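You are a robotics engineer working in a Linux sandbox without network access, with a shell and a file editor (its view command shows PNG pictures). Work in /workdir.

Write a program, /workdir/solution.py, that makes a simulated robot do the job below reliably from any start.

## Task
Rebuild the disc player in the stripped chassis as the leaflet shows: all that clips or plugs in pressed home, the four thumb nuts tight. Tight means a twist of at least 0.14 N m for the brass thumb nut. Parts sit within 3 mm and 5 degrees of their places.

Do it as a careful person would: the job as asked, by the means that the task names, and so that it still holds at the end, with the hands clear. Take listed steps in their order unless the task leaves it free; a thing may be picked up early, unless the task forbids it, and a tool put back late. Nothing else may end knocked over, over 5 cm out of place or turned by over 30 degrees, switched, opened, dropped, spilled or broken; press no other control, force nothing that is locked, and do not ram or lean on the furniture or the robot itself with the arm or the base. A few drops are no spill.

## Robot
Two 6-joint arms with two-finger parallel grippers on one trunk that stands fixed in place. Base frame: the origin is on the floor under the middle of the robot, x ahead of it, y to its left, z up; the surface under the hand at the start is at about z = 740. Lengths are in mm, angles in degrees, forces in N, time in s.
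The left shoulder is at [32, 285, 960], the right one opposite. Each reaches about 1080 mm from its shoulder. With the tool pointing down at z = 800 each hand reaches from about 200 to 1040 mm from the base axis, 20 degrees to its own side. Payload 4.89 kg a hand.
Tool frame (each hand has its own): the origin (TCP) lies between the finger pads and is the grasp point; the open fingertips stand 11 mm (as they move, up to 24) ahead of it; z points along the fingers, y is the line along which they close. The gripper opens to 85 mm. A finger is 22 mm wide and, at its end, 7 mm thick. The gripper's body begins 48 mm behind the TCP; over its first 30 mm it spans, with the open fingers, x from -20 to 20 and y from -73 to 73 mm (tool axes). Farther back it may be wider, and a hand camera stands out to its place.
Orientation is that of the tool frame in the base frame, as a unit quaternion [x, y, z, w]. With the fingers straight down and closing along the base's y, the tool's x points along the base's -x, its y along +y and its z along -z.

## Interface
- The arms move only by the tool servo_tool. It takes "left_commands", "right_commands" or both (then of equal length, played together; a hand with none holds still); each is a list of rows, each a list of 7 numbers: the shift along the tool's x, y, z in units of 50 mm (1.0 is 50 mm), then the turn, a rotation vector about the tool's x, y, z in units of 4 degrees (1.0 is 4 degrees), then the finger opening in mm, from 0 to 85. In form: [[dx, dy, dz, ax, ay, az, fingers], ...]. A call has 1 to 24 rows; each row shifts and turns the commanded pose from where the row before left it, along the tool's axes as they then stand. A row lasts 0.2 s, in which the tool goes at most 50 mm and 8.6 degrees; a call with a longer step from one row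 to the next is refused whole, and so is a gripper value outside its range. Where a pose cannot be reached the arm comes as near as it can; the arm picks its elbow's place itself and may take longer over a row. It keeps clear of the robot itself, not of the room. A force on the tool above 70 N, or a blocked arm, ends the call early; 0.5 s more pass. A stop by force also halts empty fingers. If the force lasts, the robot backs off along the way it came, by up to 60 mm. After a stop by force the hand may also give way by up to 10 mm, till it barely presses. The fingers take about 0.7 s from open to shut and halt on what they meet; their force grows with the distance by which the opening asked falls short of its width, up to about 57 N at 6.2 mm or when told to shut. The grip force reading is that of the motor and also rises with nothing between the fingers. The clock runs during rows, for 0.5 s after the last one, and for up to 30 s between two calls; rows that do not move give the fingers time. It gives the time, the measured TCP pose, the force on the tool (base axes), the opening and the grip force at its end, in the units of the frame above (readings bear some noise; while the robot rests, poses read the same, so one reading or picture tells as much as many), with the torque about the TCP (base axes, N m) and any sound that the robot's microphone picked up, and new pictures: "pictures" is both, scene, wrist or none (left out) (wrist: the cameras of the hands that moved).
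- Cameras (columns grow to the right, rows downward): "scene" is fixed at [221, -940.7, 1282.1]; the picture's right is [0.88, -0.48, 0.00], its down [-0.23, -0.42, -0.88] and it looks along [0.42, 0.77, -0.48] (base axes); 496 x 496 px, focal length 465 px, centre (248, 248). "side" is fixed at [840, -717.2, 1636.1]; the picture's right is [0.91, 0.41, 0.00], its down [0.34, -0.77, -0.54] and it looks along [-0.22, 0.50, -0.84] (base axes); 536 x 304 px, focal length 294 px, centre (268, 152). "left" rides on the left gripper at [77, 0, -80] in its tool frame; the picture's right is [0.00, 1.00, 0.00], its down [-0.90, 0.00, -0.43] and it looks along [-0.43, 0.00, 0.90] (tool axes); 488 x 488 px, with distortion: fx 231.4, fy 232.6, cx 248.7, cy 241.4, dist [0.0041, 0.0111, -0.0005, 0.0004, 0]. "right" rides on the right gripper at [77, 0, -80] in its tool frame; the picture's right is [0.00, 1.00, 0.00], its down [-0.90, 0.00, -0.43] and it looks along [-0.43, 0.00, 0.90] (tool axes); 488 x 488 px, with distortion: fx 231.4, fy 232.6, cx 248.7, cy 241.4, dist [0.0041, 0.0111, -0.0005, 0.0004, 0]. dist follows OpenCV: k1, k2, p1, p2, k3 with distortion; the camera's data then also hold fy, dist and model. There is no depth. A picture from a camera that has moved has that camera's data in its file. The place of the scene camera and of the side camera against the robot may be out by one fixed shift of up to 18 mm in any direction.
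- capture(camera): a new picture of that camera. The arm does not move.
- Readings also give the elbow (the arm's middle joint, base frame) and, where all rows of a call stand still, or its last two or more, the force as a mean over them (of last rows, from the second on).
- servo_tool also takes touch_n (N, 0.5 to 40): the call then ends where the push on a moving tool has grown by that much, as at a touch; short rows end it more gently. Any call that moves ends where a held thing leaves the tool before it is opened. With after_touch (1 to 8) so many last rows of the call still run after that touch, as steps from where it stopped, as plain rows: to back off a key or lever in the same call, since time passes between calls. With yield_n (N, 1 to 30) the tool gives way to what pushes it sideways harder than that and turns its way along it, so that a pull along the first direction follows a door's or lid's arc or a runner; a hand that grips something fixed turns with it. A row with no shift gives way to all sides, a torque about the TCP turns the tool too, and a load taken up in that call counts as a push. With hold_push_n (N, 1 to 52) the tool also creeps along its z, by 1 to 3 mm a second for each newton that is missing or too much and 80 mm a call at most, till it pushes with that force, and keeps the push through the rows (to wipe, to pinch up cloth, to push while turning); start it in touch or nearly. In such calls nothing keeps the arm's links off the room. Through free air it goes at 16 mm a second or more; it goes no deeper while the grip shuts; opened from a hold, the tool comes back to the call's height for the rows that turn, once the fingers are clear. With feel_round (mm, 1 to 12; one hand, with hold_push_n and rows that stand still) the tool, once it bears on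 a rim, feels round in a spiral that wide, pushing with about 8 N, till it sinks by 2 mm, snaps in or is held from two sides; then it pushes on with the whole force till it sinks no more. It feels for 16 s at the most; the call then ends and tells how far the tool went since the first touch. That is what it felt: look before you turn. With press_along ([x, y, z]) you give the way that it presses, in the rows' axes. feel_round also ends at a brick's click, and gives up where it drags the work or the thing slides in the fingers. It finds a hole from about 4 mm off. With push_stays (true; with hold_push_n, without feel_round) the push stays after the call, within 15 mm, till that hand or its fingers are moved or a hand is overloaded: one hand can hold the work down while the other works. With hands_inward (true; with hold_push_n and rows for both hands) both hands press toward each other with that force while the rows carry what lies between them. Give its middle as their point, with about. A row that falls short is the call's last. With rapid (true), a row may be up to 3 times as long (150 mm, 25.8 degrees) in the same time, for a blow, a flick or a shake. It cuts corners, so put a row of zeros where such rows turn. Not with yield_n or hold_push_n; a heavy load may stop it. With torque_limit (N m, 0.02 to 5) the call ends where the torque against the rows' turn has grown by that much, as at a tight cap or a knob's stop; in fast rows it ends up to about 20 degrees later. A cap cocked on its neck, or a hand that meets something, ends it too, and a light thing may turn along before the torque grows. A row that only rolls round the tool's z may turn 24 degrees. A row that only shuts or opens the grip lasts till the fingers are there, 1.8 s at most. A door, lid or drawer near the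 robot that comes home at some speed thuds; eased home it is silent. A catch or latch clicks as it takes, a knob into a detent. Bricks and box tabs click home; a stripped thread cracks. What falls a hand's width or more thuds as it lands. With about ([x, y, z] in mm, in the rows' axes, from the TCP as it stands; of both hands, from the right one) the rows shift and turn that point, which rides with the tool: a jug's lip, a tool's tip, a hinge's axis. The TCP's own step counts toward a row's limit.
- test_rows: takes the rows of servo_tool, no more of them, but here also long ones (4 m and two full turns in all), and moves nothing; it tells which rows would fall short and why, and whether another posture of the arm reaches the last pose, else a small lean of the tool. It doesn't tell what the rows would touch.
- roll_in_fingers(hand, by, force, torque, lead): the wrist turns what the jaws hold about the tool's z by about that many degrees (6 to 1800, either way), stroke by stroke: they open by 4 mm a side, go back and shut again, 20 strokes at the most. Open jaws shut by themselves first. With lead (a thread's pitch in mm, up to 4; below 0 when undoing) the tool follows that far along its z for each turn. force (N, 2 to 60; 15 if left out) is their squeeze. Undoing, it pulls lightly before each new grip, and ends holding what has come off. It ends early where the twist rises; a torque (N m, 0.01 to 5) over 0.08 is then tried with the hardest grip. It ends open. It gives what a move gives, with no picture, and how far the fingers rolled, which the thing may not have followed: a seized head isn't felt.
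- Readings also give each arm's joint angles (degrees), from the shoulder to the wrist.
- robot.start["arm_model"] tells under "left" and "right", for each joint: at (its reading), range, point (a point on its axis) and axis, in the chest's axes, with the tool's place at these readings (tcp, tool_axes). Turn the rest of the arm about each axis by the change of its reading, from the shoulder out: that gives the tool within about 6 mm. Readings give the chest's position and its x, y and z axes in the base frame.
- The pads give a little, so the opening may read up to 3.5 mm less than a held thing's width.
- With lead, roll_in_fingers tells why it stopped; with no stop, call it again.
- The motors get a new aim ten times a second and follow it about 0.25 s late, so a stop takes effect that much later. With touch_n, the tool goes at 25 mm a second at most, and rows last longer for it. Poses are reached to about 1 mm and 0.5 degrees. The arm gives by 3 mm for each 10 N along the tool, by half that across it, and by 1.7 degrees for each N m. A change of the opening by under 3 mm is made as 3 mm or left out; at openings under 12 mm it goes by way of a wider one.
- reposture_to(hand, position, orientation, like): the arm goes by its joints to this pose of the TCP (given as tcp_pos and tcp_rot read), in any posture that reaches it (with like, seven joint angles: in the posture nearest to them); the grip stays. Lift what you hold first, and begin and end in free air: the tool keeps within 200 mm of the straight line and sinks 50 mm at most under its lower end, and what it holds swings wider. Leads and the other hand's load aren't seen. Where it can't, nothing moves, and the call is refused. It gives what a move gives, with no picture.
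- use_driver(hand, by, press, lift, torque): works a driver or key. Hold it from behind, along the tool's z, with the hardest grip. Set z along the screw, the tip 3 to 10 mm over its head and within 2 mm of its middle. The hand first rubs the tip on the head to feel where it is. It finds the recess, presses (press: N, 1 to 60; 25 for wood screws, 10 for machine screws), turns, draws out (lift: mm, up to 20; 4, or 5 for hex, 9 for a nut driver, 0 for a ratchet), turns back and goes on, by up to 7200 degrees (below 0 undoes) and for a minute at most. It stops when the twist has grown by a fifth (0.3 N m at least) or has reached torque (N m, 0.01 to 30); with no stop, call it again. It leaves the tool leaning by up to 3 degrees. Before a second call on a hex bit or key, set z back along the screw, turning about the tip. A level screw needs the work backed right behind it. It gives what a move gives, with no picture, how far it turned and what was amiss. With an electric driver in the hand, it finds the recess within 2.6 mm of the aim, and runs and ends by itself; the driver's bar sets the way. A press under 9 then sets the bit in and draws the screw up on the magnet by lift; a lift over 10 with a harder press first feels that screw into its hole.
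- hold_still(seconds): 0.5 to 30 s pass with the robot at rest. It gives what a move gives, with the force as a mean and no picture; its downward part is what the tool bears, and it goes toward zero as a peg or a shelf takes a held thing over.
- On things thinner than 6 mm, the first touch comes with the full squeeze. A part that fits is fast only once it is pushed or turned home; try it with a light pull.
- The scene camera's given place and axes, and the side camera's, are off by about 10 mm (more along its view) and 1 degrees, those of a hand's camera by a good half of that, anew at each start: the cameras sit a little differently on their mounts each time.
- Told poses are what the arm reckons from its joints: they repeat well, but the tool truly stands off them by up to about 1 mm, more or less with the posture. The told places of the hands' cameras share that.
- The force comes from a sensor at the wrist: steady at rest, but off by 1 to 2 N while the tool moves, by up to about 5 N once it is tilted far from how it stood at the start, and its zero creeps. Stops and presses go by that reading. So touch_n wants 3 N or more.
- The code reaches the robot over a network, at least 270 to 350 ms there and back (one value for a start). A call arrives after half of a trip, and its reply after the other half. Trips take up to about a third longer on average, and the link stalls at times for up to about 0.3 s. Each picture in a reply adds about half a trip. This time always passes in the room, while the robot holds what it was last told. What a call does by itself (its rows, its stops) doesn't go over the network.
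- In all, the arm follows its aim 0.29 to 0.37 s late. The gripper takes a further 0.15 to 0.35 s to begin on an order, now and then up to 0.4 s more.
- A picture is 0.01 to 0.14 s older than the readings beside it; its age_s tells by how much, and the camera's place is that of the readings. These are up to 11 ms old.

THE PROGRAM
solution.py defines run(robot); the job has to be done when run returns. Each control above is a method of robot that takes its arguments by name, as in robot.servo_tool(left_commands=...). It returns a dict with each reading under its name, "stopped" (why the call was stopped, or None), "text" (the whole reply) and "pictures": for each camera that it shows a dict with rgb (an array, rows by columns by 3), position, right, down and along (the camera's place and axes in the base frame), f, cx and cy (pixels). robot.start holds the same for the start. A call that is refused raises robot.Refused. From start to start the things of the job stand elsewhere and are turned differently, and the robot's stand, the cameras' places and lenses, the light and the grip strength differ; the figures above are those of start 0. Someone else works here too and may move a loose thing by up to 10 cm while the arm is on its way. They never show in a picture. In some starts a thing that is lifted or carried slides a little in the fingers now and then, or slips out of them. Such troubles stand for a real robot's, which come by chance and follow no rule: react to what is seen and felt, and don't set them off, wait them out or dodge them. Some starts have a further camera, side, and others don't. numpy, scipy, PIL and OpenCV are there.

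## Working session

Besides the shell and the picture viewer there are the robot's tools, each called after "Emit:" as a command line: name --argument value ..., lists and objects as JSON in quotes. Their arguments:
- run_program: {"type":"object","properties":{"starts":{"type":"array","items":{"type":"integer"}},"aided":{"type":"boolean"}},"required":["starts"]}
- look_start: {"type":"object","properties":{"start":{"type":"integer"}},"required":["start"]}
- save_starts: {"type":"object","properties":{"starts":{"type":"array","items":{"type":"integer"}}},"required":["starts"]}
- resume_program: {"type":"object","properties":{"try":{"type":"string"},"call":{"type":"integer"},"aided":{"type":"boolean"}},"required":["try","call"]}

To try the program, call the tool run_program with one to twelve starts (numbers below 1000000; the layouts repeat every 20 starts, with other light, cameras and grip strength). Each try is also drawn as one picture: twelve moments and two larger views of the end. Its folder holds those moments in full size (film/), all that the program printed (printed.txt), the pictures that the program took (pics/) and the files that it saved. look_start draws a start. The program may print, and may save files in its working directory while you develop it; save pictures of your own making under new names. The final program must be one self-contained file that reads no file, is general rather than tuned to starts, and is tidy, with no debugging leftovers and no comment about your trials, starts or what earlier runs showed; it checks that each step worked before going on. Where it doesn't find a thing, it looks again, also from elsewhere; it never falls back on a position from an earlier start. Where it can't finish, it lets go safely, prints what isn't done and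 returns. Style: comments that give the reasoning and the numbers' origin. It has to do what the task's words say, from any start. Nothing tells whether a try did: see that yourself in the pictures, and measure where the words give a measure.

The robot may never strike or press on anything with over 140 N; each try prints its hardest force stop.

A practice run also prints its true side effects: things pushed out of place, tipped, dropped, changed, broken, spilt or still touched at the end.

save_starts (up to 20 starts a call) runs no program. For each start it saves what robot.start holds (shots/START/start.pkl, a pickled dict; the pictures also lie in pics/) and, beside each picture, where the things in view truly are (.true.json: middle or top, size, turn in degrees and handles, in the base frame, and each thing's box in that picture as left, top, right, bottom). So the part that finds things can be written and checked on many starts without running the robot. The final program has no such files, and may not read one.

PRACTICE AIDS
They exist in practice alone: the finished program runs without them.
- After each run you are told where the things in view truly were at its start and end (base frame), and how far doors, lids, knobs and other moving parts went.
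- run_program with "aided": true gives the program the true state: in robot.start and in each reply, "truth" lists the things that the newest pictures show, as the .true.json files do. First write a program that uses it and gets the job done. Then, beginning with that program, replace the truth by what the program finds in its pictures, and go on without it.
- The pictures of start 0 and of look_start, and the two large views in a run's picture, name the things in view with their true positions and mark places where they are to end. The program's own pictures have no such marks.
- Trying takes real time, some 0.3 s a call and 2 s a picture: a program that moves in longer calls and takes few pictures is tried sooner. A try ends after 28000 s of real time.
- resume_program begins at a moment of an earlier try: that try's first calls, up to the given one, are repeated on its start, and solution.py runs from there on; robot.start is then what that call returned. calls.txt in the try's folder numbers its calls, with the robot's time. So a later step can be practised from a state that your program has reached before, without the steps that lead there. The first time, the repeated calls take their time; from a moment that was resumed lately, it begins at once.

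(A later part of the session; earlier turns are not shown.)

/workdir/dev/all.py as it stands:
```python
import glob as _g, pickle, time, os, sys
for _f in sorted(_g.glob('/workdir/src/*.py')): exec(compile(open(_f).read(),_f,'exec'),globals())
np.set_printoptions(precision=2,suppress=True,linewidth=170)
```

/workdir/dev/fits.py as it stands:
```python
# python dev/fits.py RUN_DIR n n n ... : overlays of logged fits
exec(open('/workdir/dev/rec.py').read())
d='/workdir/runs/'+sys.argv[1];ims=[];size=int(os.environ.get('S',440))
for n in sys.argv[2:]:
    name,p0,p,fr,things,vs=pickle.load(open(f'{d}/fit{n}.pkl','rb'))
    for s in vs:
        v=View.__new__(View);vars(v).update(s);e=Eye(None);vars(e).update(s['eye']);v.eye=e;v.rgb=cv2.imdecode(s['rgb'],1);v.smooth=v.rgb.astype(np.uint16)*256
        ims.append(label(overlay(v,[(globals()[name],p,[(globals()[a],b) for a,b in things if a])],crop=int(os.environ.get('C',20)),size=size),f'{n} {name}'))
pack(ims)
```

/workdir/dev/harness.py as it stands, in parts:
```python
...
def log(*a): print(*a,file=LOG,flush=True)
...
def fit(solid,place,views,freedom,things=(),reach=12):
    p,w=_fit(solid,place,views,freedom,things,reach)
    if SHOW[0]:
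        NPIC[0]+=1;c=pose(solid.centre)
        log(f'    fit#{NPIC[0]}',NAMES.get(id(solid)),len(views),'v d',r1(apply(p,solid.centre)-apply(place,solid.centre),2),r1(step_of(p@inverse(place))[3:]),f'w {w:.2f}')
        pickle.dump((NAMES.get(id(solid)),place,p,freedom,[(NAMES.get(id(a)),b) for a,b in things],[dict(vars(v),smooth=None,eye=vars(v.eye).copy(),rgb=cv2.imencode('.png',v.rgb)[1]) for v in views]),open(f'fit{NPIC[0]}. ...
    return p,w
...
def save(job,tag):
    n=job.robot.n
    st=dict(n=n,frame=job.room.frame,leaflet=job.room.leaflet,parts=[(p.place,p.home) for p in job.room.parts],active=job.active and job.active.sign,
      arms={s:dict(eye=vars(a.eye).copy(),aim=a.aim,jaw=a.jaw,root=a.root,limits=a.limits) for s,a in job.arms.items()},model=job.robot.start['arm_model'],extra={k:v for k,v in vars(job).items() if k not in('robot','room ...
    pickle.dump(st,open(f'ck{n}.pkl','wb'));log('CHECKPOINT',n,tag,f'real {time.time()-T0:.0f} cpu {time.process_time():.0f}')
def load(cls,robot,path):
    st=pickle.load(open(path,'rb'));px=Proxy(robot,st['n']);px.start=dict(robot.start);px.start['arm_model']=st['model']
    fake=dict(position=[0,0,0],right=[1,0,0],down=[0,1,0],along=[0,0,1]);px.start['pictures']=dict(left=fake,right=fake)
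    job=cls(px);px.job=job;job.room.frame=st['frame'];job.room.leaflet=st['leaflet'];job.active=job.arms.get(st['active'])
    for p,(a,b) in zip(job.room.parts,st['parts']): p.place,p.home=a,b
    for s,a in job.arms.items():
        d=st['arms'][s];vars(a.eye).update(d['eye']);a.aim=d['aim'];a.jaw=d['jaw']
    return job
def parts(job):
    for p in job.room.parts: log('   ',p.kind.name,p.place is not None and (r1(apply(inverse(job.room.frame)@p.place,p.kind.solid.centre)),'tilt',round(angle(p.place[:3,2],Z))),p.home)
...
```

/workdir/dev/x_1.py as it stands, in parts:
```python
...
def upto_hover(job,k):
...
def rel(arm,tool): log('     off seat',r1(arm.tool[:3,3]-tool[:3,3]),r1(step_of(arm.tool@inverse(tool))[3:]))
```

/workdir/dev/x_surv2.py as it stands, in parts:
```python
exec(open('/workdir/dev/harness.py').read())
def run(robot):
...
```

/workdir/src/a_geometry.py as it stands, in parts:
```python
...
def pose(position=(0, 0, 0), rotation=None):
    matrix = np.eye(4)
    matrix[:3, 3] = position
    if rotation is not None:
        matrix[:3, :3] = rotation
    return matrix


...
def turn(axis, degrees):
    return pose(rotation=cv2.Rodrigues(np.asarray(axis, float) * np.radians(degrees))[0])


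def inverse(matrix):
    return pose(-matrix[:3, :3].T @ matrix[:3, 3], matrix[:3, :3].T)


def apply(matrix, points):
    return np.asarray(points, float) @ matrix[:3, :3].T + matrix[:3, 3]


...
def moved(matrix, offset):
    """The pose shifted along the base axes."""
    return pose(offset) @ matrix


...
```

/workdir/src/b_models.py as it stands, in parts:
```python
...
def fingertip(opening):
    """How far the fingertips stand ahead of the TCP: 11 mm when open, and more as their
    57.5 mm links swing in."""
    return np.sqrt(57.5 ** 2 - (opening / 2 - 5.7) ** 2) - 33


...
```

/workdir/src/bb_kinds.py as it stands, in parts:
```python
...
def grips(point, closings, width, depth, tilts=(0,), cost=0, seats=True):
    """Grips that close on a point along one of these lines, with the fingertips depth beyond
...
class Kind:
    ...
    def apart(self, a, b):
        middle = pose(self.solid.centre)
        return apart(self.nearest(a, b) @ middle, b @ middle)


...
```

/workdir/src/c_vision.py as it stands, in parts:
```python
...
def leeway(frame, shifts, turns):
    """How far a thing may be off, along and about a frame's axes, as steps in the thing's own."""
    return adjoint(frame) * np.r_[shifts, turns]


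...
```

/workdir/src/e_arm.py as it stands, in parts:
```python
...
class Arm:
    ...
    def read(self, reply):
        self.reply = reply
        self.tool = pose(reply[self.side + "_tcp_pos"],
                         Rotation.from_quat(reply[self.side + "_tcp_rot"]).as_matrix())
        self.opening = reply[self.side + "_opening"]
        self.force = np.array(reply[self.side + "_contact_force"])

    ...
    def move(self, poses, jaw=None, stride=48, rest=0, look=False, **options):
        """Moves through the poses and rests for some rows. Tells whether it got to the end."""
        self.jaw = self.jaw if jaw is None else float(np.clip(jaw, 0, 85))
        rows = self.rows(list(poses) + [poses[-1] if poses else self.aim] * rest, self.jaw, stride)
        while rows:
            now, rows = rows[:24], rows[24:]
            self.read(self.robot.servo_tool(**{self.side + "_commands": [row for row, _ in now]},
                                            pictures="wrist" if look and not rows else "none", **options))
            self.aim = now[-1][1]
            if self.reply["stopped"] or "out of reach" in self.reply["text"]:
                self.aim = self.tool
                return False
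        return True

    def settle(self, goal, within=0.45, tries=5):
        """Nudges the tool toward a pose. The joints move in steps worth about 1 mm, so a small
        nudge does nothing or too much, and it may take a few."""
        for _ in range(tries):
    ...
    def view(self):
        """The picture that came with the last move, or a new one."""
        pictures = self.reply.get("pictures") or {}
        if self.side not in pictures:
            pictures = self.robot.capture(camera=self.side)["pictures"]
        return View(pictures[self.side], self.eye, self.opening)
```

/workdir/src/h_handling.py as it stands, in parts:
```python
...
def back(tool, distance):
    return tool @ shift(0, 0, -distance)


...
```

View /workdir/view/a.png

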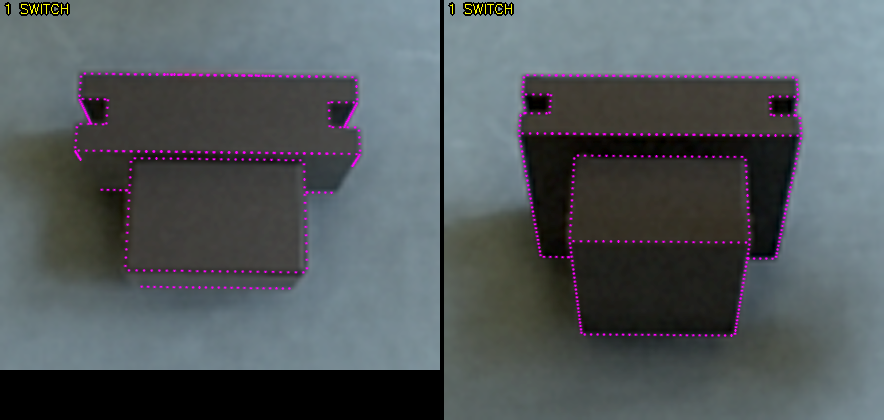

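```bash
cd /workdir && python - <<'E'
exec(open('/workdir/dev/rec.py').read())
st=pickle.load(open('runs/012_start11/ck71.pkl','rb'));F=st['frame']
np.set_printoptions(precision=2,suppress=True)
name,p0,p,fr,things,vs=pickle.load(open('runs/013_start11/fit2.pkl','rb'))
print(inverse(F)@p)
for g in KINDS['switch'].grips: print(g.tool, inverse(F)@p@g.tool)
print(fingertip(23.6),fingertip(35.6))
for v in vs: print((inverse(F)@v['told']@inverse(v['eye']['told']))[:3,3])
E
cat runs/012_start11/log.txt | cut -c1-220 | head -40
```

```text
[[  0.62   0.78  -0.   128.87]
 [ -0.78   0.62  -0.01 386.56]
 [ -0.     0.01   1.     0.57]
 [  0.     0.     0.     1.  ]]
[[ -1.     0.     0.   -17.5 ]
 [  0.     1.     0.     0.  ]
 [  0.     0.    -1.    33.18]
 [  0.     0.     0.     1.  ]] [[ -0.62   0.78   0.   117.84]
 [  0.78   0.62   0.01 400.  ]
 [  0.     0.01  -1.    33.81]
 [  0.     0.     0.     1.  ]]
[[  1.    -0.     0.   -17.5 ]
 [ -0.    -1.     0.     0.  ]
 [  0.    -0.    -1.    33.18]
 [  0.     0.     0.     1.  ]] [[  0.62  -0.78   0.   117.84]
 [ -0.78  -0.62   0.01 400.  ]
 [ -0.    -0.01  -1.    33.81]
 [  0.     0.     0.     1.  ]]
24.17551923682023 23.21245413607202
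[153.25 353.25  64.12]
[115.86 400.51  38.81]
CHECKPOINT 28 0 real 47 cpu 0
plan decoder board (np.float64(0.8254351593575107), 'right', 32) 0.164107084274292
  29 t92 r 10r j85  @ [28.3,-246.1,91.1] F [-0.5,-0.1,1.3] M [-0.01,-0.06,0.01] o 85.1 0.0 
  30 t94 r 3r j85  @ [-29.2,-261.6,66.0] F [0.2,0.1,1.4] M [-0.03,0.01,0.0] o 85.1 0.0 
    fit#1 DECODER 2 v d [0.42,0.02,-0.23] [-0.2,0.0,0.0] w 0.49
    fit#2 DECODER 2 v d [0.0,-0.0,-0.01] [0.0,-0.0,0.0] w 0.49
  31 t97 r 3r j32  @ [-29.6,-261.5,60.4] F [-0.2,0.1,1.0] M [-0.05,-0.02,0.02] o 31.9 0.1 
  32 t99 r 5r j32 {'touch_n': 6} @ [-29.7,-261.6,36.2] F [-0.3,-0.1,1.5] M [0.02,-0.04,0.01] o 31.9 0.0 
  33 t100 r 1r j32  @ [-29.8,-261.6,36.2] F [-0.1,-0.3,1.4] M [0.04,-0.01,0.01] o 31.9 0.1 
  34 t102 r 1r j32  @ [-28.7,-261.8,36.4] F [0.0,0.1,1.2] M [-0.03,-0.02,0.02] o 31.9 0.1 
  35 t103 r 1r j32  @ [-29.4,-262.3,35.7] F [-0.3,-0.1,0.9] M [0.01,-0.06,0.02] o 31.9 0.0 
  36 t104 r 1r j32  @ [-29.5,-262.2,35.6] F [-0.3,0.2,1.0] M [-0.04,-0.06,0.03] o 31.9 0.0 
  37 t106 r 1r j32  @ [-29.5,-262.2,35.6] F [-0.3,0.2,0.7] M [-0.04,-0.05,0.02] o 31.9 0.1 
  38 t108 r 3r j12  @ [-29.5,-262.1,36.6] F [-0.2,0.1,0.7] M [0.0,-0.08,0.0] o 19.6 49.8 
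  39 t109 r 3r j12  @ [-29.8,-262.1,56.0] F [-0.1,0.0,-0.3] M [-0.02,0.01,-0.01] o 19.6 49.9 
  40 t112 r 10r j12  @ [12.6,-127.1,69.6] F [-0.4,0.1,0.1] M [-0.02,-0.06,0.02] o 19.6 49.8 
    fit#3 DECODER 1 v d [0.35,0.06,-0.5] [-0.1,0.0,-0.1] w 0.41
    fit#4 CHASSIS 1 v d [0.18,0.13,-0.04] [0.0,-0.0,0.0] w 0.52
  41 t114 r 1r j12  @ [12.7,-127.1,67.7] F [-0.3,-0.5,0.2] M [0.07,-0.02,0.03] o 19.6 49.8 
  42 t116 r 1r j12  @ [12.5,-127.8,67.4] F [-0.1,-0.1,0.4] M [0.02,0.0,0.01] o 19.6 50.1 
     off seat [0.4,0.1,8.5] [-0.1,0.2,0.1]
  43 t118 r 6r j12 {'touch_n': 5} @ [12.6,-127.6,60.9] F [-0.5,0.3,2.1] M [-0.07,-0.12,0.02] o 19.6 49.8 stopped in row 6 (right hand): the force on the tool changed by as much as was asked; the commanded pose now lies o
     off seat [0.5,0.3,2.0] [-0.1,0.2,0.1]
  44 t120 r 6r j12 {'hold_push_n': 10} @ [12.9,-127.7,60.8] F [-1.9,-0.8,9.4] M [-0.07,-0.05,0.02] o 19.6 50.1 
     off seat [0.8,0.2,1.9] [-0.1,0.2,0.1]
  45 t122 r 6r j12 {'hold_push_n': 20} @ [12.9,-127.6,60.7] F [-2.8,-2.6,19.7] M [-0.11,0.04,0.02] o 19.6 49.7 
     off seat [0.8,0.3,1.8] [-0.1,0.1,0.1]
  46 t124 r 6r j12 {'hold_push_n': 35} @ [12.5,-128.1,59.7] F [-8.9,-4.5,34.6] M [-0.09,0.19,-0.06] o 19.6 50.0 heard: snap
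     off seat [0.4,-0.2,0.8] [-0.2,-0.1,-0.0]
  47 t127 r 6r j12 {'hold_push_n': 50} @ [14.0,-127.5,52.6] F [-7.1,-4.6,43.9] M [-0.2,0.07,-0.03] o 19.6 50.1 
     off seat [1.9,0.4,-6.3] [-0.0,-0.5,-0.1]
  48 t129 r 2r j28  @ [14.0,-127.5,52.7] F [-0.8,-0.1,0.9] M [0.0,-0.1,0.02] o 27.7 0.0 
  49 t131 r 1r j28  @ [12.6,-128.0,70.1] F [-0.4,0.4,0.6] M [-0.09,-0.04,0.0] o 27.7 0.1 
    fit#5 DECODER 1 v d [0.44,0.18,0.6] [-0.2,0.2,0.2] w 0.38
CHECKPOINT 49 1 real 103 cpu 1
plan mains board (np.float64(1.2361050122542618), 'left', 38.2) 0.04230070114135742
  50 t135 r 15r j28  @ [-275.7,-405.7,232.2] F [-0.1,0.0,1.4] M [-0.01,0.0,0.02] o 27.7 0.0 
  51 t139 l 15r j85  @ [106.6,354.5,90.3] F [-0.1,0.4,0.2] M [-0.08,-0.02,0.02] o 84.8 0.1 
  52 t141 l 3r j85  @ [106.8,294.2,65.3] F [0.2,0.9,-0.2] M [-0.14,0.01,-0.01] o 84.8 0.0 
    fit#6 MAINS 2 v d [0.53,0.36,0.18] [-0.0,0.2,0.0] w 0.61
```

```bash
cd /workdir && python - <<'E'
import re
p='src/e_arm.py';s=open(p).read()
s=s.replace('''            self.aim = now[-1][1]
            if self.reply["stopped"] or "out of reach" in self.reply["text"]:
                self.aim = self.tool
                return False
        return True
''','''            self.aim = now[-1][1]
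            if self.reply["stopped"] or "out of reach" in self.reply["text"]:
                self.aim = self.tool
                return False
        distance, degrees = apart(self.aim, self.tool)
        if "hold_push_n" in options or (np.linalg.norm(self.force) < 6 and (distance > 3 or degrees > 1.5)):
            self.aim = self.tool  # the robot has shifted its own aim
        return True
''')
open(p,'w').write(s)
p='dev/harness.py';s=open(p).read()
s=s.replace("a.aim=d['aim'];a.jaw=d['jaw']","a.aim=d['aim'] if apart(d['aim'],a.tool)[0]<3 else a.tool;a.jaw=d['jaw']")
open(p,'w').write(s)
E
```

```text
(no output)
```

Emit:
resume_program --try "012_start11" --call 71

```text
start 11: the program crashed; ended at 221 s after 17 calls; force stops 0; side effects: none; picture: runs/014_start11/film.png
truly, at the start (base frame, mm): stripped player chassis middle [677.0, 75.0, 777.0], turned -90.0 degrees; mains switch block middle [802.0, 466.0, 762.0], turned -142.0 degrees; blue rubber damper middle [622.0, 473.0, 754.0], turned -70.0 degrees; blue rubber damper middle [629.0, 508.0, 754.0], turned -104.0 degrees; blue rubber damper middle [694.0, 524.0, 749.0], turned 161.0 degrees; blue rubber damper middle [802.0, 527.0, 747.0], turned -1.0 degrees; black disc drive middle [605.0, 363.0, 764.0], turned 104.0 degrees; blue display board middle [889.0, -353.0, 752.0], turned 50.0 degrees; black front panel middle [834.0, 115.0, 771.0], turned -90.0 degrees; brown mains board middle [784.0, 365.0, 762.0], turned 0.0 degrees; green decoder board middle [650.0, -187.0, 762.0], turned -90.0 degrees; white ceramic fuse middle [876.0, 475.0, 751.0], turned 44.0 degrees; finned cooler middle [717.0, -281.0, 758.0], turned -6.0 degrees; tuner module middle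 [766.0, -237.0, 766.0], turned -90.0 degrees; brass thumb nut middle [629.0, -266.0, 754.0], turned -15.0 degrees; brass thumb nut middle [568.0, -326.0, 754.0], turned -150.0 degrees
truly, at the end (base frame, mm): stripped player chassis middle [677.0, 75.0, 777.0], turned -90.0 degrees; mains switch block middle [770.0, 213.0, 791.0], turned -90.0 degrees; blue rubber damper middle [622.0, 473.0, 754.0], turned -70.0 degrees; blue rubber damper middle [629.0, 508.0, 754.0], turned -104.0 degrees; blue rubber damper middle [694.0, 524.0, 749.0], turned 161.0 degrees; blue rubber damper middle [802.0, 527.0, 747.0], turned -1.0 degrees; black disc drive middle [605.0, 363.0, 764.0], turned 104.0 degrees; blue display board middle [890.0, -353.0, 752.0], turned 50.0 degrees; black front panel middle [834.0, 115.0, 771.0], turned -90.0 degrees; brown mains board middle [686.0, 213.0, 785.0], turned -90.0 degrees; green decoder board middle [692.0, -53.0, 785.0], turned -90.0 degrees; white ceramic fuse middle [876.0, 475.0, 751.0], turned 44.0 degrees; finned cooler middle [717.0, -281.0, 758.0], turned -6.0 degrees; tuner module middle [767.0, -237.0, 766.0], turned -90.0 degrees; brass thumb nut middle [629.0, -266.0, 754.0], turned -15.0 degrees; brass thumb nut middle [568.0, -326.0, 754.0], turned -150.0 degrees
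Traceback (most recent call last):
  File "<string>", line 7, in run
  File "<string>", line 10, in upto_hover
  File "/workdir/src/h_handling.py", line 78, in close_look
    arm, kind, tool = plan.arm, part.kind, plan.start @ plan.grip.tool
                      ^^^^^^^^
AttributeError: 'NoneType' object has no attribute 'arm'
```

```bash
cd /workdir && cut -c1-200 runs/014_start11/log.txt; python dev/fits.py 014_start11 3 4 5
```

```text
['stopped', 'text', 't', 'chest position', 'chest axes', 'pictures', 'arm_model']
CHECKPOINT 71 2 real 1 cpu 0
plan switch (np.float64(1.0849968615374173), 'left', 35.6) 0.03447413444519043
  72 t183 l 15r j85  @ [154.7,353.3,88.9] F [0.6,0.3,-0.1] M [-0.06,0.06,0.01] o 85.1 0.1 
    fit#1 SWITCH 2 v d [0.24,-0.06,0.04] [0.5,0.7,0.2] w 0.57
    fit#2 SWITCH 2 v d [0.03,-0.04,-0.07] [0.0,0.0,0.0] w 0.56
  74 t188 l 3r j36  @ [118.2,399.9,59.3] F [0.3,-0.2,-0.3] M [0.02,0.02,0.01] o 35.3 0.0 
  75 t190 l 5r j36 {'touch_n': 6} @ [118.1,399.9,34.5] F [0.5,0.1,0.3] M [-0.03,0.05,0.02] o 35.3 0.0 
  77 t194 l 3r j16  @ [118.0,400.0,33.5] F [0.1,0.0,0.2] M [0.01,0.02,0.01] o 24.1 49.8 
    fit#3 SWITCH 1 v d [0.27,0.17,0.29] [-0.0,-0.8,-0.2] w 0.45
    fit#4 CHASSIS 1 v d [0.27,0.55,0.06] [0.0,-0.0,-0.0] w 0.58
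     off seat [0.1,-0.3,32.1] [0.2,-0.3,0.1]
  82 t208 l 18r j16 {'touch_n': 5} @ [81.3,138.1,62.3] F [0.4,0.6,0.7] M [-0.11,-0.02,0.0] o 24.1 48.9 stopped in row 18 (left hand): TOUCH
     off seat [-0.2,-0.3,0.7] [0.2,-0.4,0.2]
  83 t210 l 6r j16 {'hold_push_n': 10} @ [81.6,138.1,62.2] F [-2.9,1.7,10.4] M [-0.2,-0.08,0.0] o 24.1 49.1 
     off seat [0.1,-0.3,0.6] [0.1,-0.7,0.1]
  84 t212 l 6r j16 {'hold_push_n': 20} @ [81.8,138.0,62.1] F [-3.2,1.1,20.5] M [0.19,-0.14,-0.08] o 24.1 48.9 
     off seat [0.3,-0.4,0.5] [0.1,-0.8,0.0]
  85 t214 l 6r j16 {'hold_push_n': 35} @ [81.9,137.9,61.6] F [-8.2,2.0,36.8] M [-0.07,-0.12,-0.03] o 24.1 49.1 
     off seat [0.4,-0.5,-0.0] [0.1,-1.1,0.0]
  86 t217 l 6r j16 {'hold_push_n': 48} @ [82.2,137.8,61.6] F [-11.6,2.9,49.0] M [-0.05,0.11,-0.07] o 24.1 49.4 
     off seat [0.7,-0.6,-0.0] [0.1,-0.9,0.0]
  87 t220 l 2r j29  @ [81.9,137.9,61.7] F [0.6,0.4,0.5] M [-0.07,0.07,0.0] o 28.8 0.1 
    fit#5 SWITCH 1 v d [-0.01,-0.63,0.69] [0.0,-2.3,-0.4] w 0.54
CHECKPOINT 88 4 real 50 cpu 1
plan tuner None 0.021765470504760742
```

View /workdir/view/a.png

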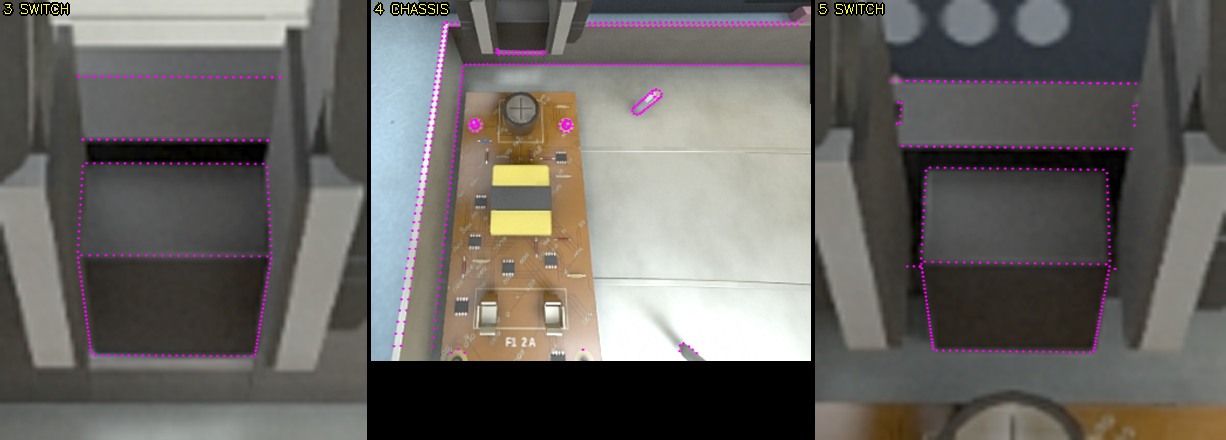

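```bash
cd /workdir && cat >> dev/x_1.py <<'E'
def top_press(job,arm,part,point,forces=(10,20,35,52),yaw=0):
    spot=apply(part.place,point)
    R=pose(rotation=arm.tool[:3,:3])@turn(Z,yaw)
    tool=pose(spot+Z*fingertip(0),R[:3,:3])
    arm.move([moved(tool,Z*12)],0,rest=3);arm.settle(moved(tool,Z*12),.7,2)
    arm.move([moved(arm.aim,-Z*16)],stride=2,touch_n=5);rel(arm,tool)
    for f in forces:
        arm.move([],rest=6,hold_push_n=f);rel(arm,tool)
        if 'heard' in arm.reply['text']: break
    arm.move([],rest=3,hold_push_n=5);rel(arm,tool)
    arm.move([back(arm.aim,20)]);arm.move([],85,look=True)
    fit(part.kind.solid,part.place,[arm.view()],leeway(LEVEL,(1,1,1),(1,1,1)))
E
cat > dev/x_2.py <<'E'
exec(open('/workdir/dev/x_1.py').read())
def run(robot):
    job=load(Handling,robot,'/workdir/runs/014_start11/ck88.pkl');SHOW[0]=1
    top_press(job,job.arms[1],job.room.parts[2],(-3,0,27.8))
    KINDS['tuner'].grips=grips((0, 0, 20), [Y], 11.6, -3.5)
    for k in(4,5,3):
        save(job,k)
        part,arm,hold,tool,goal=upto_hover(job,k);rel(arm,tool)
        arm.move([moved(arm.aim,-Z*(part.kind.entry+5))],stride=2,touch_n=5);rel(arm,tool)
        got=False
        for f in(10,20,30) if k!=3 else (6,):
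            arm.move([],rest=6,hold_push_n=f);rel(arm,tool)
            if 'heard' in arm.reply['text']: log([k for k in arm.reply if not k.startswith(('left','right'))]);got=True;break
        arm.move([],arm.opening+5,rest=2);arm.move([back(arm.aim,30)],look=True);part.place=goal;part.home=True
        fit(part.kind.solid,goal,[arm.view()],leeway(LEVEL,(1,1,2),(1,1,1)))
        top_press(job,arm,part,part.kind.presses[0][0])
    save(job,'end')
E
python - <<'E'
exec(open('/workdir/dev/all.py').read())
for k in KINDS.values():
    g=k.grips[0];tip=g.tool[2,3]-fingertip(g.width);print(k.name,'tips at z',round(tip,1),'top',k.solid.high[:,2].max())
E
```

```text
front panel tips at z 30.0 top 46.0
drive tips at z 15.5 top 31.0
decoder board tips at z 12.0 top 27.60653594771242
mains board tips at z 11.0 top 27.3
display tips at z 23.0 top 36.0
clamp bridge tips at z 5.0 top 14.017241379310345
cooler tips at z 9.0 top 21.0
switch tips at z 9.0 top 27.8
tuner tips at z 15.0 top 26.6
thumb nut tips at z 8.5 top 12.82
damper tips at z 3.0 top 12.02
fuse tips at z -2.0 top 3.1
```

```bash
cd /workdir && sed -i "s/grips((0, 0, 20), \[Y\], 11.6, -3.5)/grips((-3, 0, 25), [Y], 11.6, 1.5)/" dev/x_2.py
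```

```text
(no output)
```

Emit:
resume_program --try "014_start11" --call 88

```text
start 11: the program ran to its end; ended at 432 s after 107 calls; force stops 2, the hardest at 111 N; side effects: dp power is still touched; dp fuse is still touched; picture: runs/015_start11/film.png
truly, at the start (base frame, mm): stripped player chassis middle [677.0, 75.0, 777.0], turned -90.0 degrees; mains switch block middle [802.0, 466.0, 762.0], turned -142.0 degrees; blue rubber damper middle [622.0, 473.0, 754.0], turned -70.0 degrees; blue rubber damper middle [629.0, 508.0, 754.0], turned -104.0 degrees; blue rubber damper middle [694.0, 524.0, 749.0], turned 161.0 degrees; blue rubber damper middle [802.0, 527.0, 747.0], turned -1.0 degrees; black disc drive middle [605.0, 363.0, 764.0], turned 104.0 degrees; blue display board middle [889.0, -353.0, 752.0], turned 50.0 degrees; black front panel middle [834.0, 115.0, 771.0], turned -90.0 degrees; brown mains board middle [784.0, 365.0, 762.0], turned 0.0 degrees; green decoder board middle [650.0, -187.0, 762.0], turned -90.0 degrees; white ceramic fuse middle [876.0, 475.0, 751.0], turned 44.0 degrees; finned cooler middle [717.0, -281.0, 758.0], turned -6.0 degrees; tuner module middle [766.0, -237.0, 766.0], turned -90.0 degrees; brass thumb nut middle [629.0, -266.0, 754.0], turned -15.0 degrees; brass thumb nut middle [568.0, -326.0, 754.0], turned -150.0 degrees
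truly, at the end (base frame, mm): stripped player chassis middle [683.0, 78.0, 788.0], turned -91.0 degrees; mains switch block middle [779.0, 213.0, 805.0], turned -91.0 degrees; blue rubber damper middle [622.0, 473.0, 754.0], turned -70.0 degrees; blue rubber damper middle [629.0, 508.0, 754.0], turned -104.0 degrees; blue rubber damper middle [694.0, 524.0, 749.0], turned 161.0 degrees; blue rubber damper middle [802.0, 527.0, 747.0], turned -1.0 degrees; black disc drive middle [605.0, 363.0, 764.0], turned 104.0 degrees; blue display board middle [891.0, -353.0, 752.0], turned 50.0 degrees; black front panel middle [834.0, 115.0, 771.0], turned -90.0 degrees; brown mains board middle [694.0, 216.0, 801.0], turned -91.0 degrees; green decoder board middle [695.0, -50.0, 789.0], turned -91.0 degrees; white ceramic fuse middle [645.0, 216.0, 793.0], turned -93.0 degrees; finned cooler middle [654.0, -47.0, 791.0], turned -91.0 degrees; tuner module middle [702.0, -82.0, 793.0], turned -91.0 degrees; brass thumb nut middle [629.0, -266.0, 754.0], turned -15.0 degrees; brass thumb nut middle [568.0, -326.0, 754.0], turned -150.0 degrees
```

```bash
cd /workdir && cut -c1-170 runs/015_start11/log.txt
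```

```text
  90 t226 l 9r j0 {'touch_n': 5} @ [96.4,139.2,81.8] F [0.3,0.3,1.2] M [-0.04,0.0,0.02] o 0.0 39.8 stopped in row 9 (left hand): TOUCH
     off seat [0.2,0.6,0.9] [0.0,0.0,0.0]
  91 t228 l 6r j0 {'hold_push_n': 10} @ [96.5,138.7,81.6] F [-1.5,2.1,10.3] M [0.02,0.03,0.0] o 0.0 39.6 
     off seat [0.3,0.1,0.7] [0.1,-0.2,-0.0]
  92 t230 l 6r j0 {'hold_push_n': 20} @ [96.3,138.4,81.4] F [-2.7,0.4,20.6] M [-0.02,-0.05,-0.02] o 0.0 40.3 
     off seat [0.1,-0.2,0.5] [0.2,-0.7,-0.1]
  93 t232 l 6r j0 {'hold_push_n': 35} @ [98.0,138.3,80.7] F [-3.0,2.7,34.7] M [-0.07,-0.24,-0.05] o 0.0 40.5 
     off seat [1.8,-0.3,-0.2] [0.3,-1.3,-0.1]
  94 t235 l 6r j0 {'hold_push_n': 52} @ [102.1,138.3,78.4] F [4.7,0.8,49.8] M [0.02,-0.5,-0.1] o 0.0 40.0 
     off seat [5.9,-0.3,-2.5] [0.2,-2.5,-0.2]
  95 t236 l 3r j0 {'hold_push_n': 5} @ [96.6,138.3,81.7] F [-0.7,0.5,13.8] M [-0.08,0.02,-0.03] o 0.0 39.7 
     off seat [0.4,-0.3,0.8] [0.2,-0.5,-0.1]
    fit#1 SWITCH 1 v d [-0.96,-1.04,-0.55] [0.4,-0.6,-0.5] w 0.11
CHECKPOINT 97 4 real 87 cpu 1
plan tuner (np.float64(2.7618793199783647), 'right', 23.6) 0.03696918487548828
  98 t242 l 15r j85  @ [-277.2,254.5,252.5] F [0.6,0.5,0.1] M [-0.07,0.08,0.0] o 85.1 0.0 
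    fit#2 TUNER 2 v d [0.79,-0.09,-0.11] [0.6,-0.5,0.1] w 0.42
    fit#3 TUNER 2 v d [0.06,0.03,-0.04] [0.1,-0.1,0.0] w 0.42
  101 t250 r 3r j24  @ [82.4,-311.2,80.6] F [-0.4,-0.5,0.8] M [0.06,-0.06,0.01] o 23.5 0.1 
  102 t252 r 5r j24 {'touch_n': 6} @ [82.3,-311.1,55.2] F [-0.6,0.0,1.2] M [-0.02,-0.07,0.01] o 23.5 0.0 
  108 t260 r 3r j4  @ [82.1,-311.6,55.6] F [-1.0,-0.4,0.9] M [0.08,-0.1,0.0] o 12.0 39.2 
    fit#4 TUNER 1 v d [0.37,-0.09,0.12] [-0.0,0.0,0.2] w 0.52
    fit#5 DECODER 1 v d [1.46,1.82,0.36] [0.0,0.0,-0.5] w 0.34
     off seat [-0.1,-0.2,8.6] [-0.1,0.1,-0.1]
  112 t268 r 6r j4 {'touch_n': 5} @ [15.9,-157.6,84.8] F [-0.1,-0.4,1.2] M [0.05,-0.16,-0.06] o 12.0 39.6 stopped in row 5 (right hand): TOUCH
     off seat [0.0,-0.5,4.9] [-0.1,0.1,-0.2]
  113 t271 r 6r j4 {'hold_push_n': 10} @ [16.0,-157.5,84.4] F [-3.0,-1.7,11.2] M [0.03,-0.08,-0.09] o 12.0 38.8 
     off seat [0.1,-0.4,4.5] [-0.2,-0.0,-0.4]
  114 t273 r 6r j4 {'hold_push_n': 20} @ [16.2,-157.3,82.8] F [-4.0,-2.3,20.9] M [-0.16,-0.13,-0.15] o 12.0 39.3 
     off seat [0.3,-0.2,2.9] [-0.3,-0.2,-0.2]
  115 t275 r 6r j4 {'hold_push_n': 30} @ [16.1,-156.4,82.5] F [-7.5,-1.1,29.0] M [-0.04,-0.04,-0.14] o 12.0 38.9 
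     off seat [0.2,0.7,2.6] [-0.1,-0.4,-0.0]
  116 t278 r 2r j17  @ [16.2,-156.4,82.6] F [-0.9,-0.4,0.9] M [0.05,-0.12,0.01] o 16.8 0.2 
    fit#6 TUNER 1 v d [0.1,0.62,3.26] [-0.1,0.0,-0.6] w 0.48
  118 t282 r 4r j0  @ [19.3,-156.6,94.4] F [-0.5,-0.2,1.0] M [0.01,-0.05,0.0] o 0.0 39.8 
  121 t286 r 8r j0 {'touch_n': 5} @ [18.7,-157.3,87.2] F [0.0,-0.1,2.4] M [0.01,0.01,0.01] o 0.0 39.9 stopped in row 7 (right hand): TOUCH
     off seat [-0.8,-0.1,4.2] [-0.1,0.0,-0.0]
  122 t289 r 6r j0 {'hold_push_n': 10} @ [18.7,-157.2,87.0] F [-3.2,-1.2,11.6] M [-0.04,0.06,0.01] o 0.0 40.8 
     off seat [-0.8,-0.0,4.0] [-0.1,0.0,-0.0]
  123 t291 r 6r j0 {'hold_push_n': 20} @ [18.6,-157.1,86.9] F [-4.9,-1.7,19.8] M [-0.11,0.18,0.01] o 0.0 39.9 
     off seat [-0.9,0.1,3.9] [-0.2,0.0,-0.0]
  124 t293 r 6r j0 {'hold_push_n': 35} @ [18.7,-156.8,86.8] F [-8.6,-3.0,34.2] M [-0.19,0.27,0.0] o 0.0 39.6 
     off seat [-0.8,0.4,3.8] [-0.2,-0.1,-0.0]
  125 t294 r 6r j0 {'hold_push_n': 52} @ [19.0,-157.0,83.3] F [-2.9,-1.0,3.8] M [-0.02,-0.05,-0.01] o 0.0 40.4 heard: snap | stops so far: 1, the hardest at 111 N | stopp
     off seat [-0.5,0.2,0.3] [-0.1,0.1,-0.0]
  126 t296 r 3r j0 {'hold_push_n': 5} @ [19.8,-157.4,83.0] F [-1.7,-0.4,5.2] M [-0.03,-0.05,-0.02] o 0.0 40.2 stops so far: 1, the hardest at 111 N
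     off seat [0.3,-0.2,-0.0] [-0.1,0.0,-0.0]
    fit#7 TUNER 1 v d [-0.5,-0.44,0.15] [-0.1,-0.6,0.0] w 0.40
CHECKPOINT 128 5 real 166 cpu 1
plan cooler (np.float64(1.442962941766175), 'right', 42) 0.06568527221679688
  129 t302 r 16r j85  @ [45.8,-296.9,87.7] F [-1.0,-0.2,1.0] M [0.03,-0.13,0.0] o 84.8 0.1 stops so far: 1, the hardest at 111 N
    fit#8 COOLER 2 v d [0.5,0.27,-0.32] [0.0,0.2,-0.2] w 0.56
    fit#9 COOLER 2 v d [-0.0,-0.01,-0.03] [0.1,-0.0,0.0] w 0.56
  131 t307 r 3r j42  @ [40.3,-356.0,57.3] F [-0.3,-0.2,0.8] M [0.02,-0.04,0.02] o 42.0 0.1 stops so far: 1, the hardest at 111 N
  132 t309 r 5r j42 {'touch_n': 6} @ [40.2,-356.2,32.0] F [-0.9,-0.9,1.1] M [0.11,-0.1,0.02] o 42.0 0.1 stops so far: 1, the hardest at 111 N
  138 t318 r 3r j22  @ [40.2,-356.1,32.7] F [-0.8,-0.4,0.7] M [0.01,-0.11,-0.01] o 30.0 48.9 stops so far: 1, the hardest at 111 N
    fit#10 COOLER 1 v d [0.9,-0.04,0.26] [0.1,-0.0,-0.2] w 0.49
    fit#11 DECODER 1 v d [2.03,1.53,0.31] [0.0,0.0,-0.2] w 0.29
     off seat [0.4,0.1,9.1] [0.0,-0.1,-0.1]
  147 t335 r 6r j22 {'touch_n': 5} @ [-24.2,-124.1,61.7] F [-0.8,0.3,1.7] M [0.02,-0.16,0.01] o 30.0 48.8 stops so far: 1, the hardest at 111 N | stopped in row 6 (right 
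     off seat [-0.0,0.2,2.1] [0.0,-0.1,-0.1]
  148 t337 r 6r j22 {'hold_push_n': 10} @ [-24.3,-124.1,61.5] F [-2.6,1.3,11.4] M [0.06,-0.16,-0.02] o 30.0 48.9 stops so far: 1, the hardest at 111 N
     off seat [-0.1,0.2,1.9] [-0.2,-0.4,-0.1]
  149 t340 r 6r j22 {'hold_push_n': 20} @ [-24.2,-124.0,61.4] F [-4.6,0.1,19.7] M [0.04,-0.07,-0.07] o 30.0 48.9 stops so far: 1, the hardest at 111 N
     off seat [-0.0,0.3,1.8] [-0.2,-0.4,-0.2]
  150 t342 r 6r j22 {'hold_push_n': 30} @ [-24.1,-123.9,61.2] F [-7.4,-1.0,30.3] M [-0.07,0.05,-0.13] o 30.0 48.9 stops so far: 1, the hardest at 111 N
     off seat [0.1,0.4,1.6] [-0.2,-0.4,-0.2]
  151 t345 r 2r j35  @ [-24.1,-124.0,61.6] F [-0.5,-0.5,1.3] M [0.05,-0.09,0.01] o 34.7 0.1 stops so far: 1, the hardest at 111 N
    fit#12 COOLER 1 v d [0.16,0.33,2.08] [-0.2,0.0,-0.3] w 0.46
  153 t348 r 4r j0  @ [-23.9,-123.6,84.7] F [-0.7,-0.1,0.5] M [-0.01,-0.09,-0.01] o 0.0 39.8 stops so far: 1, the hardest at 111 N
  155 t352 r 9r j0 {'touch_n': 5} @ [-24.1,-124.4,74.6] F [-0.9,-0.2,2.3] M [0.02,-0.1,0.0] o 0.0 40.6 stops so far: 1, the hardest at 111 N | stopped in row 9 (right han
     off seat [-0.2,-0.0,2.0] [0.0,0.0,0.0]
  156 t354 r 6r j0 {'hold_push_n': 10} @ [-24.0,-124.4,74.4] F [-3.2,-1.3,10.0] M [-0.01,-0.08,-0.04] o 0.0 40.2 stops so far: 1, the hardest at 111 N
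     off seat [-0.1,-0.0,1.8] [0.0,0.0,0.0]
  157 t356 r 6r j0 {'hold_push_n': 20} @ [-23.9,-124.2,74.2] F [-5.3,-2.2,18.4] M [-0.06,0.0,-0.09] o 0.0 39.8 stops so far: 1, the hardest at 111 N
     off seat [0.0,0.2,1.6] [-0.0,-0.1,-0.1]
  158 t359 r 6r j0 {'hold_push_n': 35} @ [-24.6,-124.0,73.0] F [-9.8,-4.6,35.5] M [-0.04,0.13,0.0] o 0.0 39.8 heard: snap | stops so far: 1, the hardest at 111 N
     off seat [-0.7,0.4,0.4] [-0.2,-0.2,-0.1]
  159 t360 r 3r j0 {'hold_push_n': 5} @ [-24.5,-124.1,73.2] F [-1.9,-0.7,6.2] M [0.03,-0.06,0.01] o 0.0 40.0 stops so far: 1, the hardest at 111 N
     off seat [-0.6,0.3,0.6] [-0.2,-0.1,-0.1]
    fit#13 COOLER 1 v d [-0.22,0.69,1.05] [-0.2,0.0,-0.6] w 0.46
CHECKPOINT 161 3 real 244 cpu 2
plan fuse (np.float64(3.729904253088576), 'left', 17.6) 0.09118032455444336
  162 t367 r 16r j85  @ [-276.3,-405.5,250.4] F [-0.3,0.1,0.6] M [-0.03,-0.05,-0.01] o 85.1 0.1 stops so far: 1, the hardest at 111 N
    fit#14 FUSE 2 v d [0.94,0.26,-0.13] [-1.0,1.0,-0.2] w 0.53
    fit#15 FUSE 2 v d [0.01,0.0,-0.03] [-0.3,0.3,-0.0] w 0.53
  165 t376 l 3r j18  @ [201.8,400.9,52.5] F [0.4,0.2,0.3] M [-0.04,0.04,0.01] o 17.9 0.1 stops so far: 1, the hardest at 111 N
  166 t378 l 5r j18 {'touch_n': 6} @ [201.3,400.1,27.1] F [0.7,0.1,0.5] M [0.0,0.07,-0.01] o 17.9 0.0 stops so far: 1, the hardest at 111 N
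  171 t385 l 3r j0  @ [200.2,401.6,25.5] F [0.3,0.3,-0.1] M [-0.05,0.03,0.01] o 5.9 48.6 stops so far: 1, the hardest at 111 N
    fit#16 FUSE 1 v d [-0.12,-0.48,0.06] [-0.1,0.0,-0.2] w 0.27
    fit#17 MAINS 1 v d [0.18,1.67,0.0] [-0.0,-0.0,0.0] w 0.17
     off seat [0.4,-0.3,8.4] [0.0,-0.0,-0.2]
  181 t406 l 6r j0 {'touch_n': 5} @ [-30.7,140.0,61.1] F [0.6,-0.1,0.4] M [-0.01,0.01,0.0] o 5.9 49.6 stops so far: 1, the hardest at 111 N | stopped in row 4 (left hand)
     off seat [1.0,0.0,7.0] [0.0,-0.0,-0.2]
  182 t409 l 6r j0 {'hold_push_n': 6} @ [-30.9,140.2,60.9] F [1.4,-0.8,5.8] M [-0.08,0.0,-0.01] o 5.9 49.2 stops so far: 1, the hardest at 111 N
     off seat [0.8,0.2,6.8] [-0.2,-0.3,-0.2]
  183 t411 l 2r j11  @ [-30.9,140.3,60.9] F [0.5,0.0,0.1] M [0.01,0.08,-0.02] o 10.9 0.0 stops so far: 1, the hardest at 111 N
    fit#18 FUSE 1 v d [-0.23,0.81,-2.42] [0.2,-0.0,-0.2] w 0.45
  185 t414 l 4r j0  @ [-32.6,139.7,68.9] F [0.4,0.2,0.0] M [-0.05,0.06,0.02] o 0.0 40.3 stops so far: 1, the hardest at 111 N
  188 t419 l 8r j0 {'touch_n': 5} @ [-31.5,139.4,61.6] F [0.0,0.0,1.8] M [0.01,0.04,0.01] o 0.0 40.4 stops so far: 1, the hardest at 111 N | stopped in row 8 (left hand):
     off seat [0.3,-0.2,2.6] [0.0,0.2,-0.0]
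  189 t422 l 6r j0 {'hold_push_n': 10} @ [-31.6,139.1,60.6] F [-2.1,0.5,9.3] M [-0.02,0.06,0.0] o 0.0 40.6 stops so far: 1, the hardest at 111 N
     off seat [0.2,-0.5,1.6] [-0.1,0.1,-0.0]
  190 t424 l 6r j0 {'hold_push_n': 20} @ [-31.7,139.2,59.5] F [-5.0,1.4,19.6] M [-0.11,0.11,-0.03] o 0.0 40.2 stops so far: 1, the hardest at 111 N
     off seat [0.1,-0.4,0.5] [-0.2,-0.2,0.0]
  191 t426 l 6r j0 {'hold_push_n': 35} @ [-31.3,140.9,55.8] F [-6.4,7.1,31.6] M [0.07,0.11,-0.03] o 0.0 39.8 stops so far: 1, the hardest at 111 N
     off seat [0.5,1.3,-3.2] [0.2,-0.4,0.0]
  192 t428 l 6r j0 {'hold_push_n': 52} @ [-31.4,140.9,55.1] F [-6.0,-3.2,5.8] M [2.25,-0.93,-0.99] o 0.0 40.2 stops so far: 2, the hardest at 111 N | stopped in row 6 (le
     off seat [0.4,1.3,-3.9] [0.6,-1.1,-0.2]
  193 t430 l 3r j0 {'hold_push_n': 5} @ [-30.7,141.6,55.0] F [-0.7,-4.6,2.8] M [0.17,0.12,-0.09] o 0.0 39.6 stops so far: 2, the hardest at 111 N
     off seat [1.1,2.0,-4.0] [0.8,-1.1,-0.3]
    fit#19 FUSE 1 v d [0.4,0.24,-0.15] [-0.0,0.0,0.0] w 0.17
CHECKPOINT 195 end real 349 cpu 3
```

```bash
cd /workdir && grep -E "^  (125|192) " runs/015_start11/log.txt | cut -c100-700; python dev/fits.py 015_start11 1 5 6 16 17 18 19
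```

```text
 o 0.0 40.4 heard: snap | stops so far: 1, the hardest at 111 N | stopped in row 3 (right hand): the force on the tool passed its limit at 111 N (the readings are from after the stop); the commanded pose is now the measured one
o 0.0 40.2 stops so far: 2, the hardest at 111 N | stopped in row 6 (left hand): the force on the tool passed its limit at 70 N (the readings are from after the stop); the commanded pose is now the measured one
```

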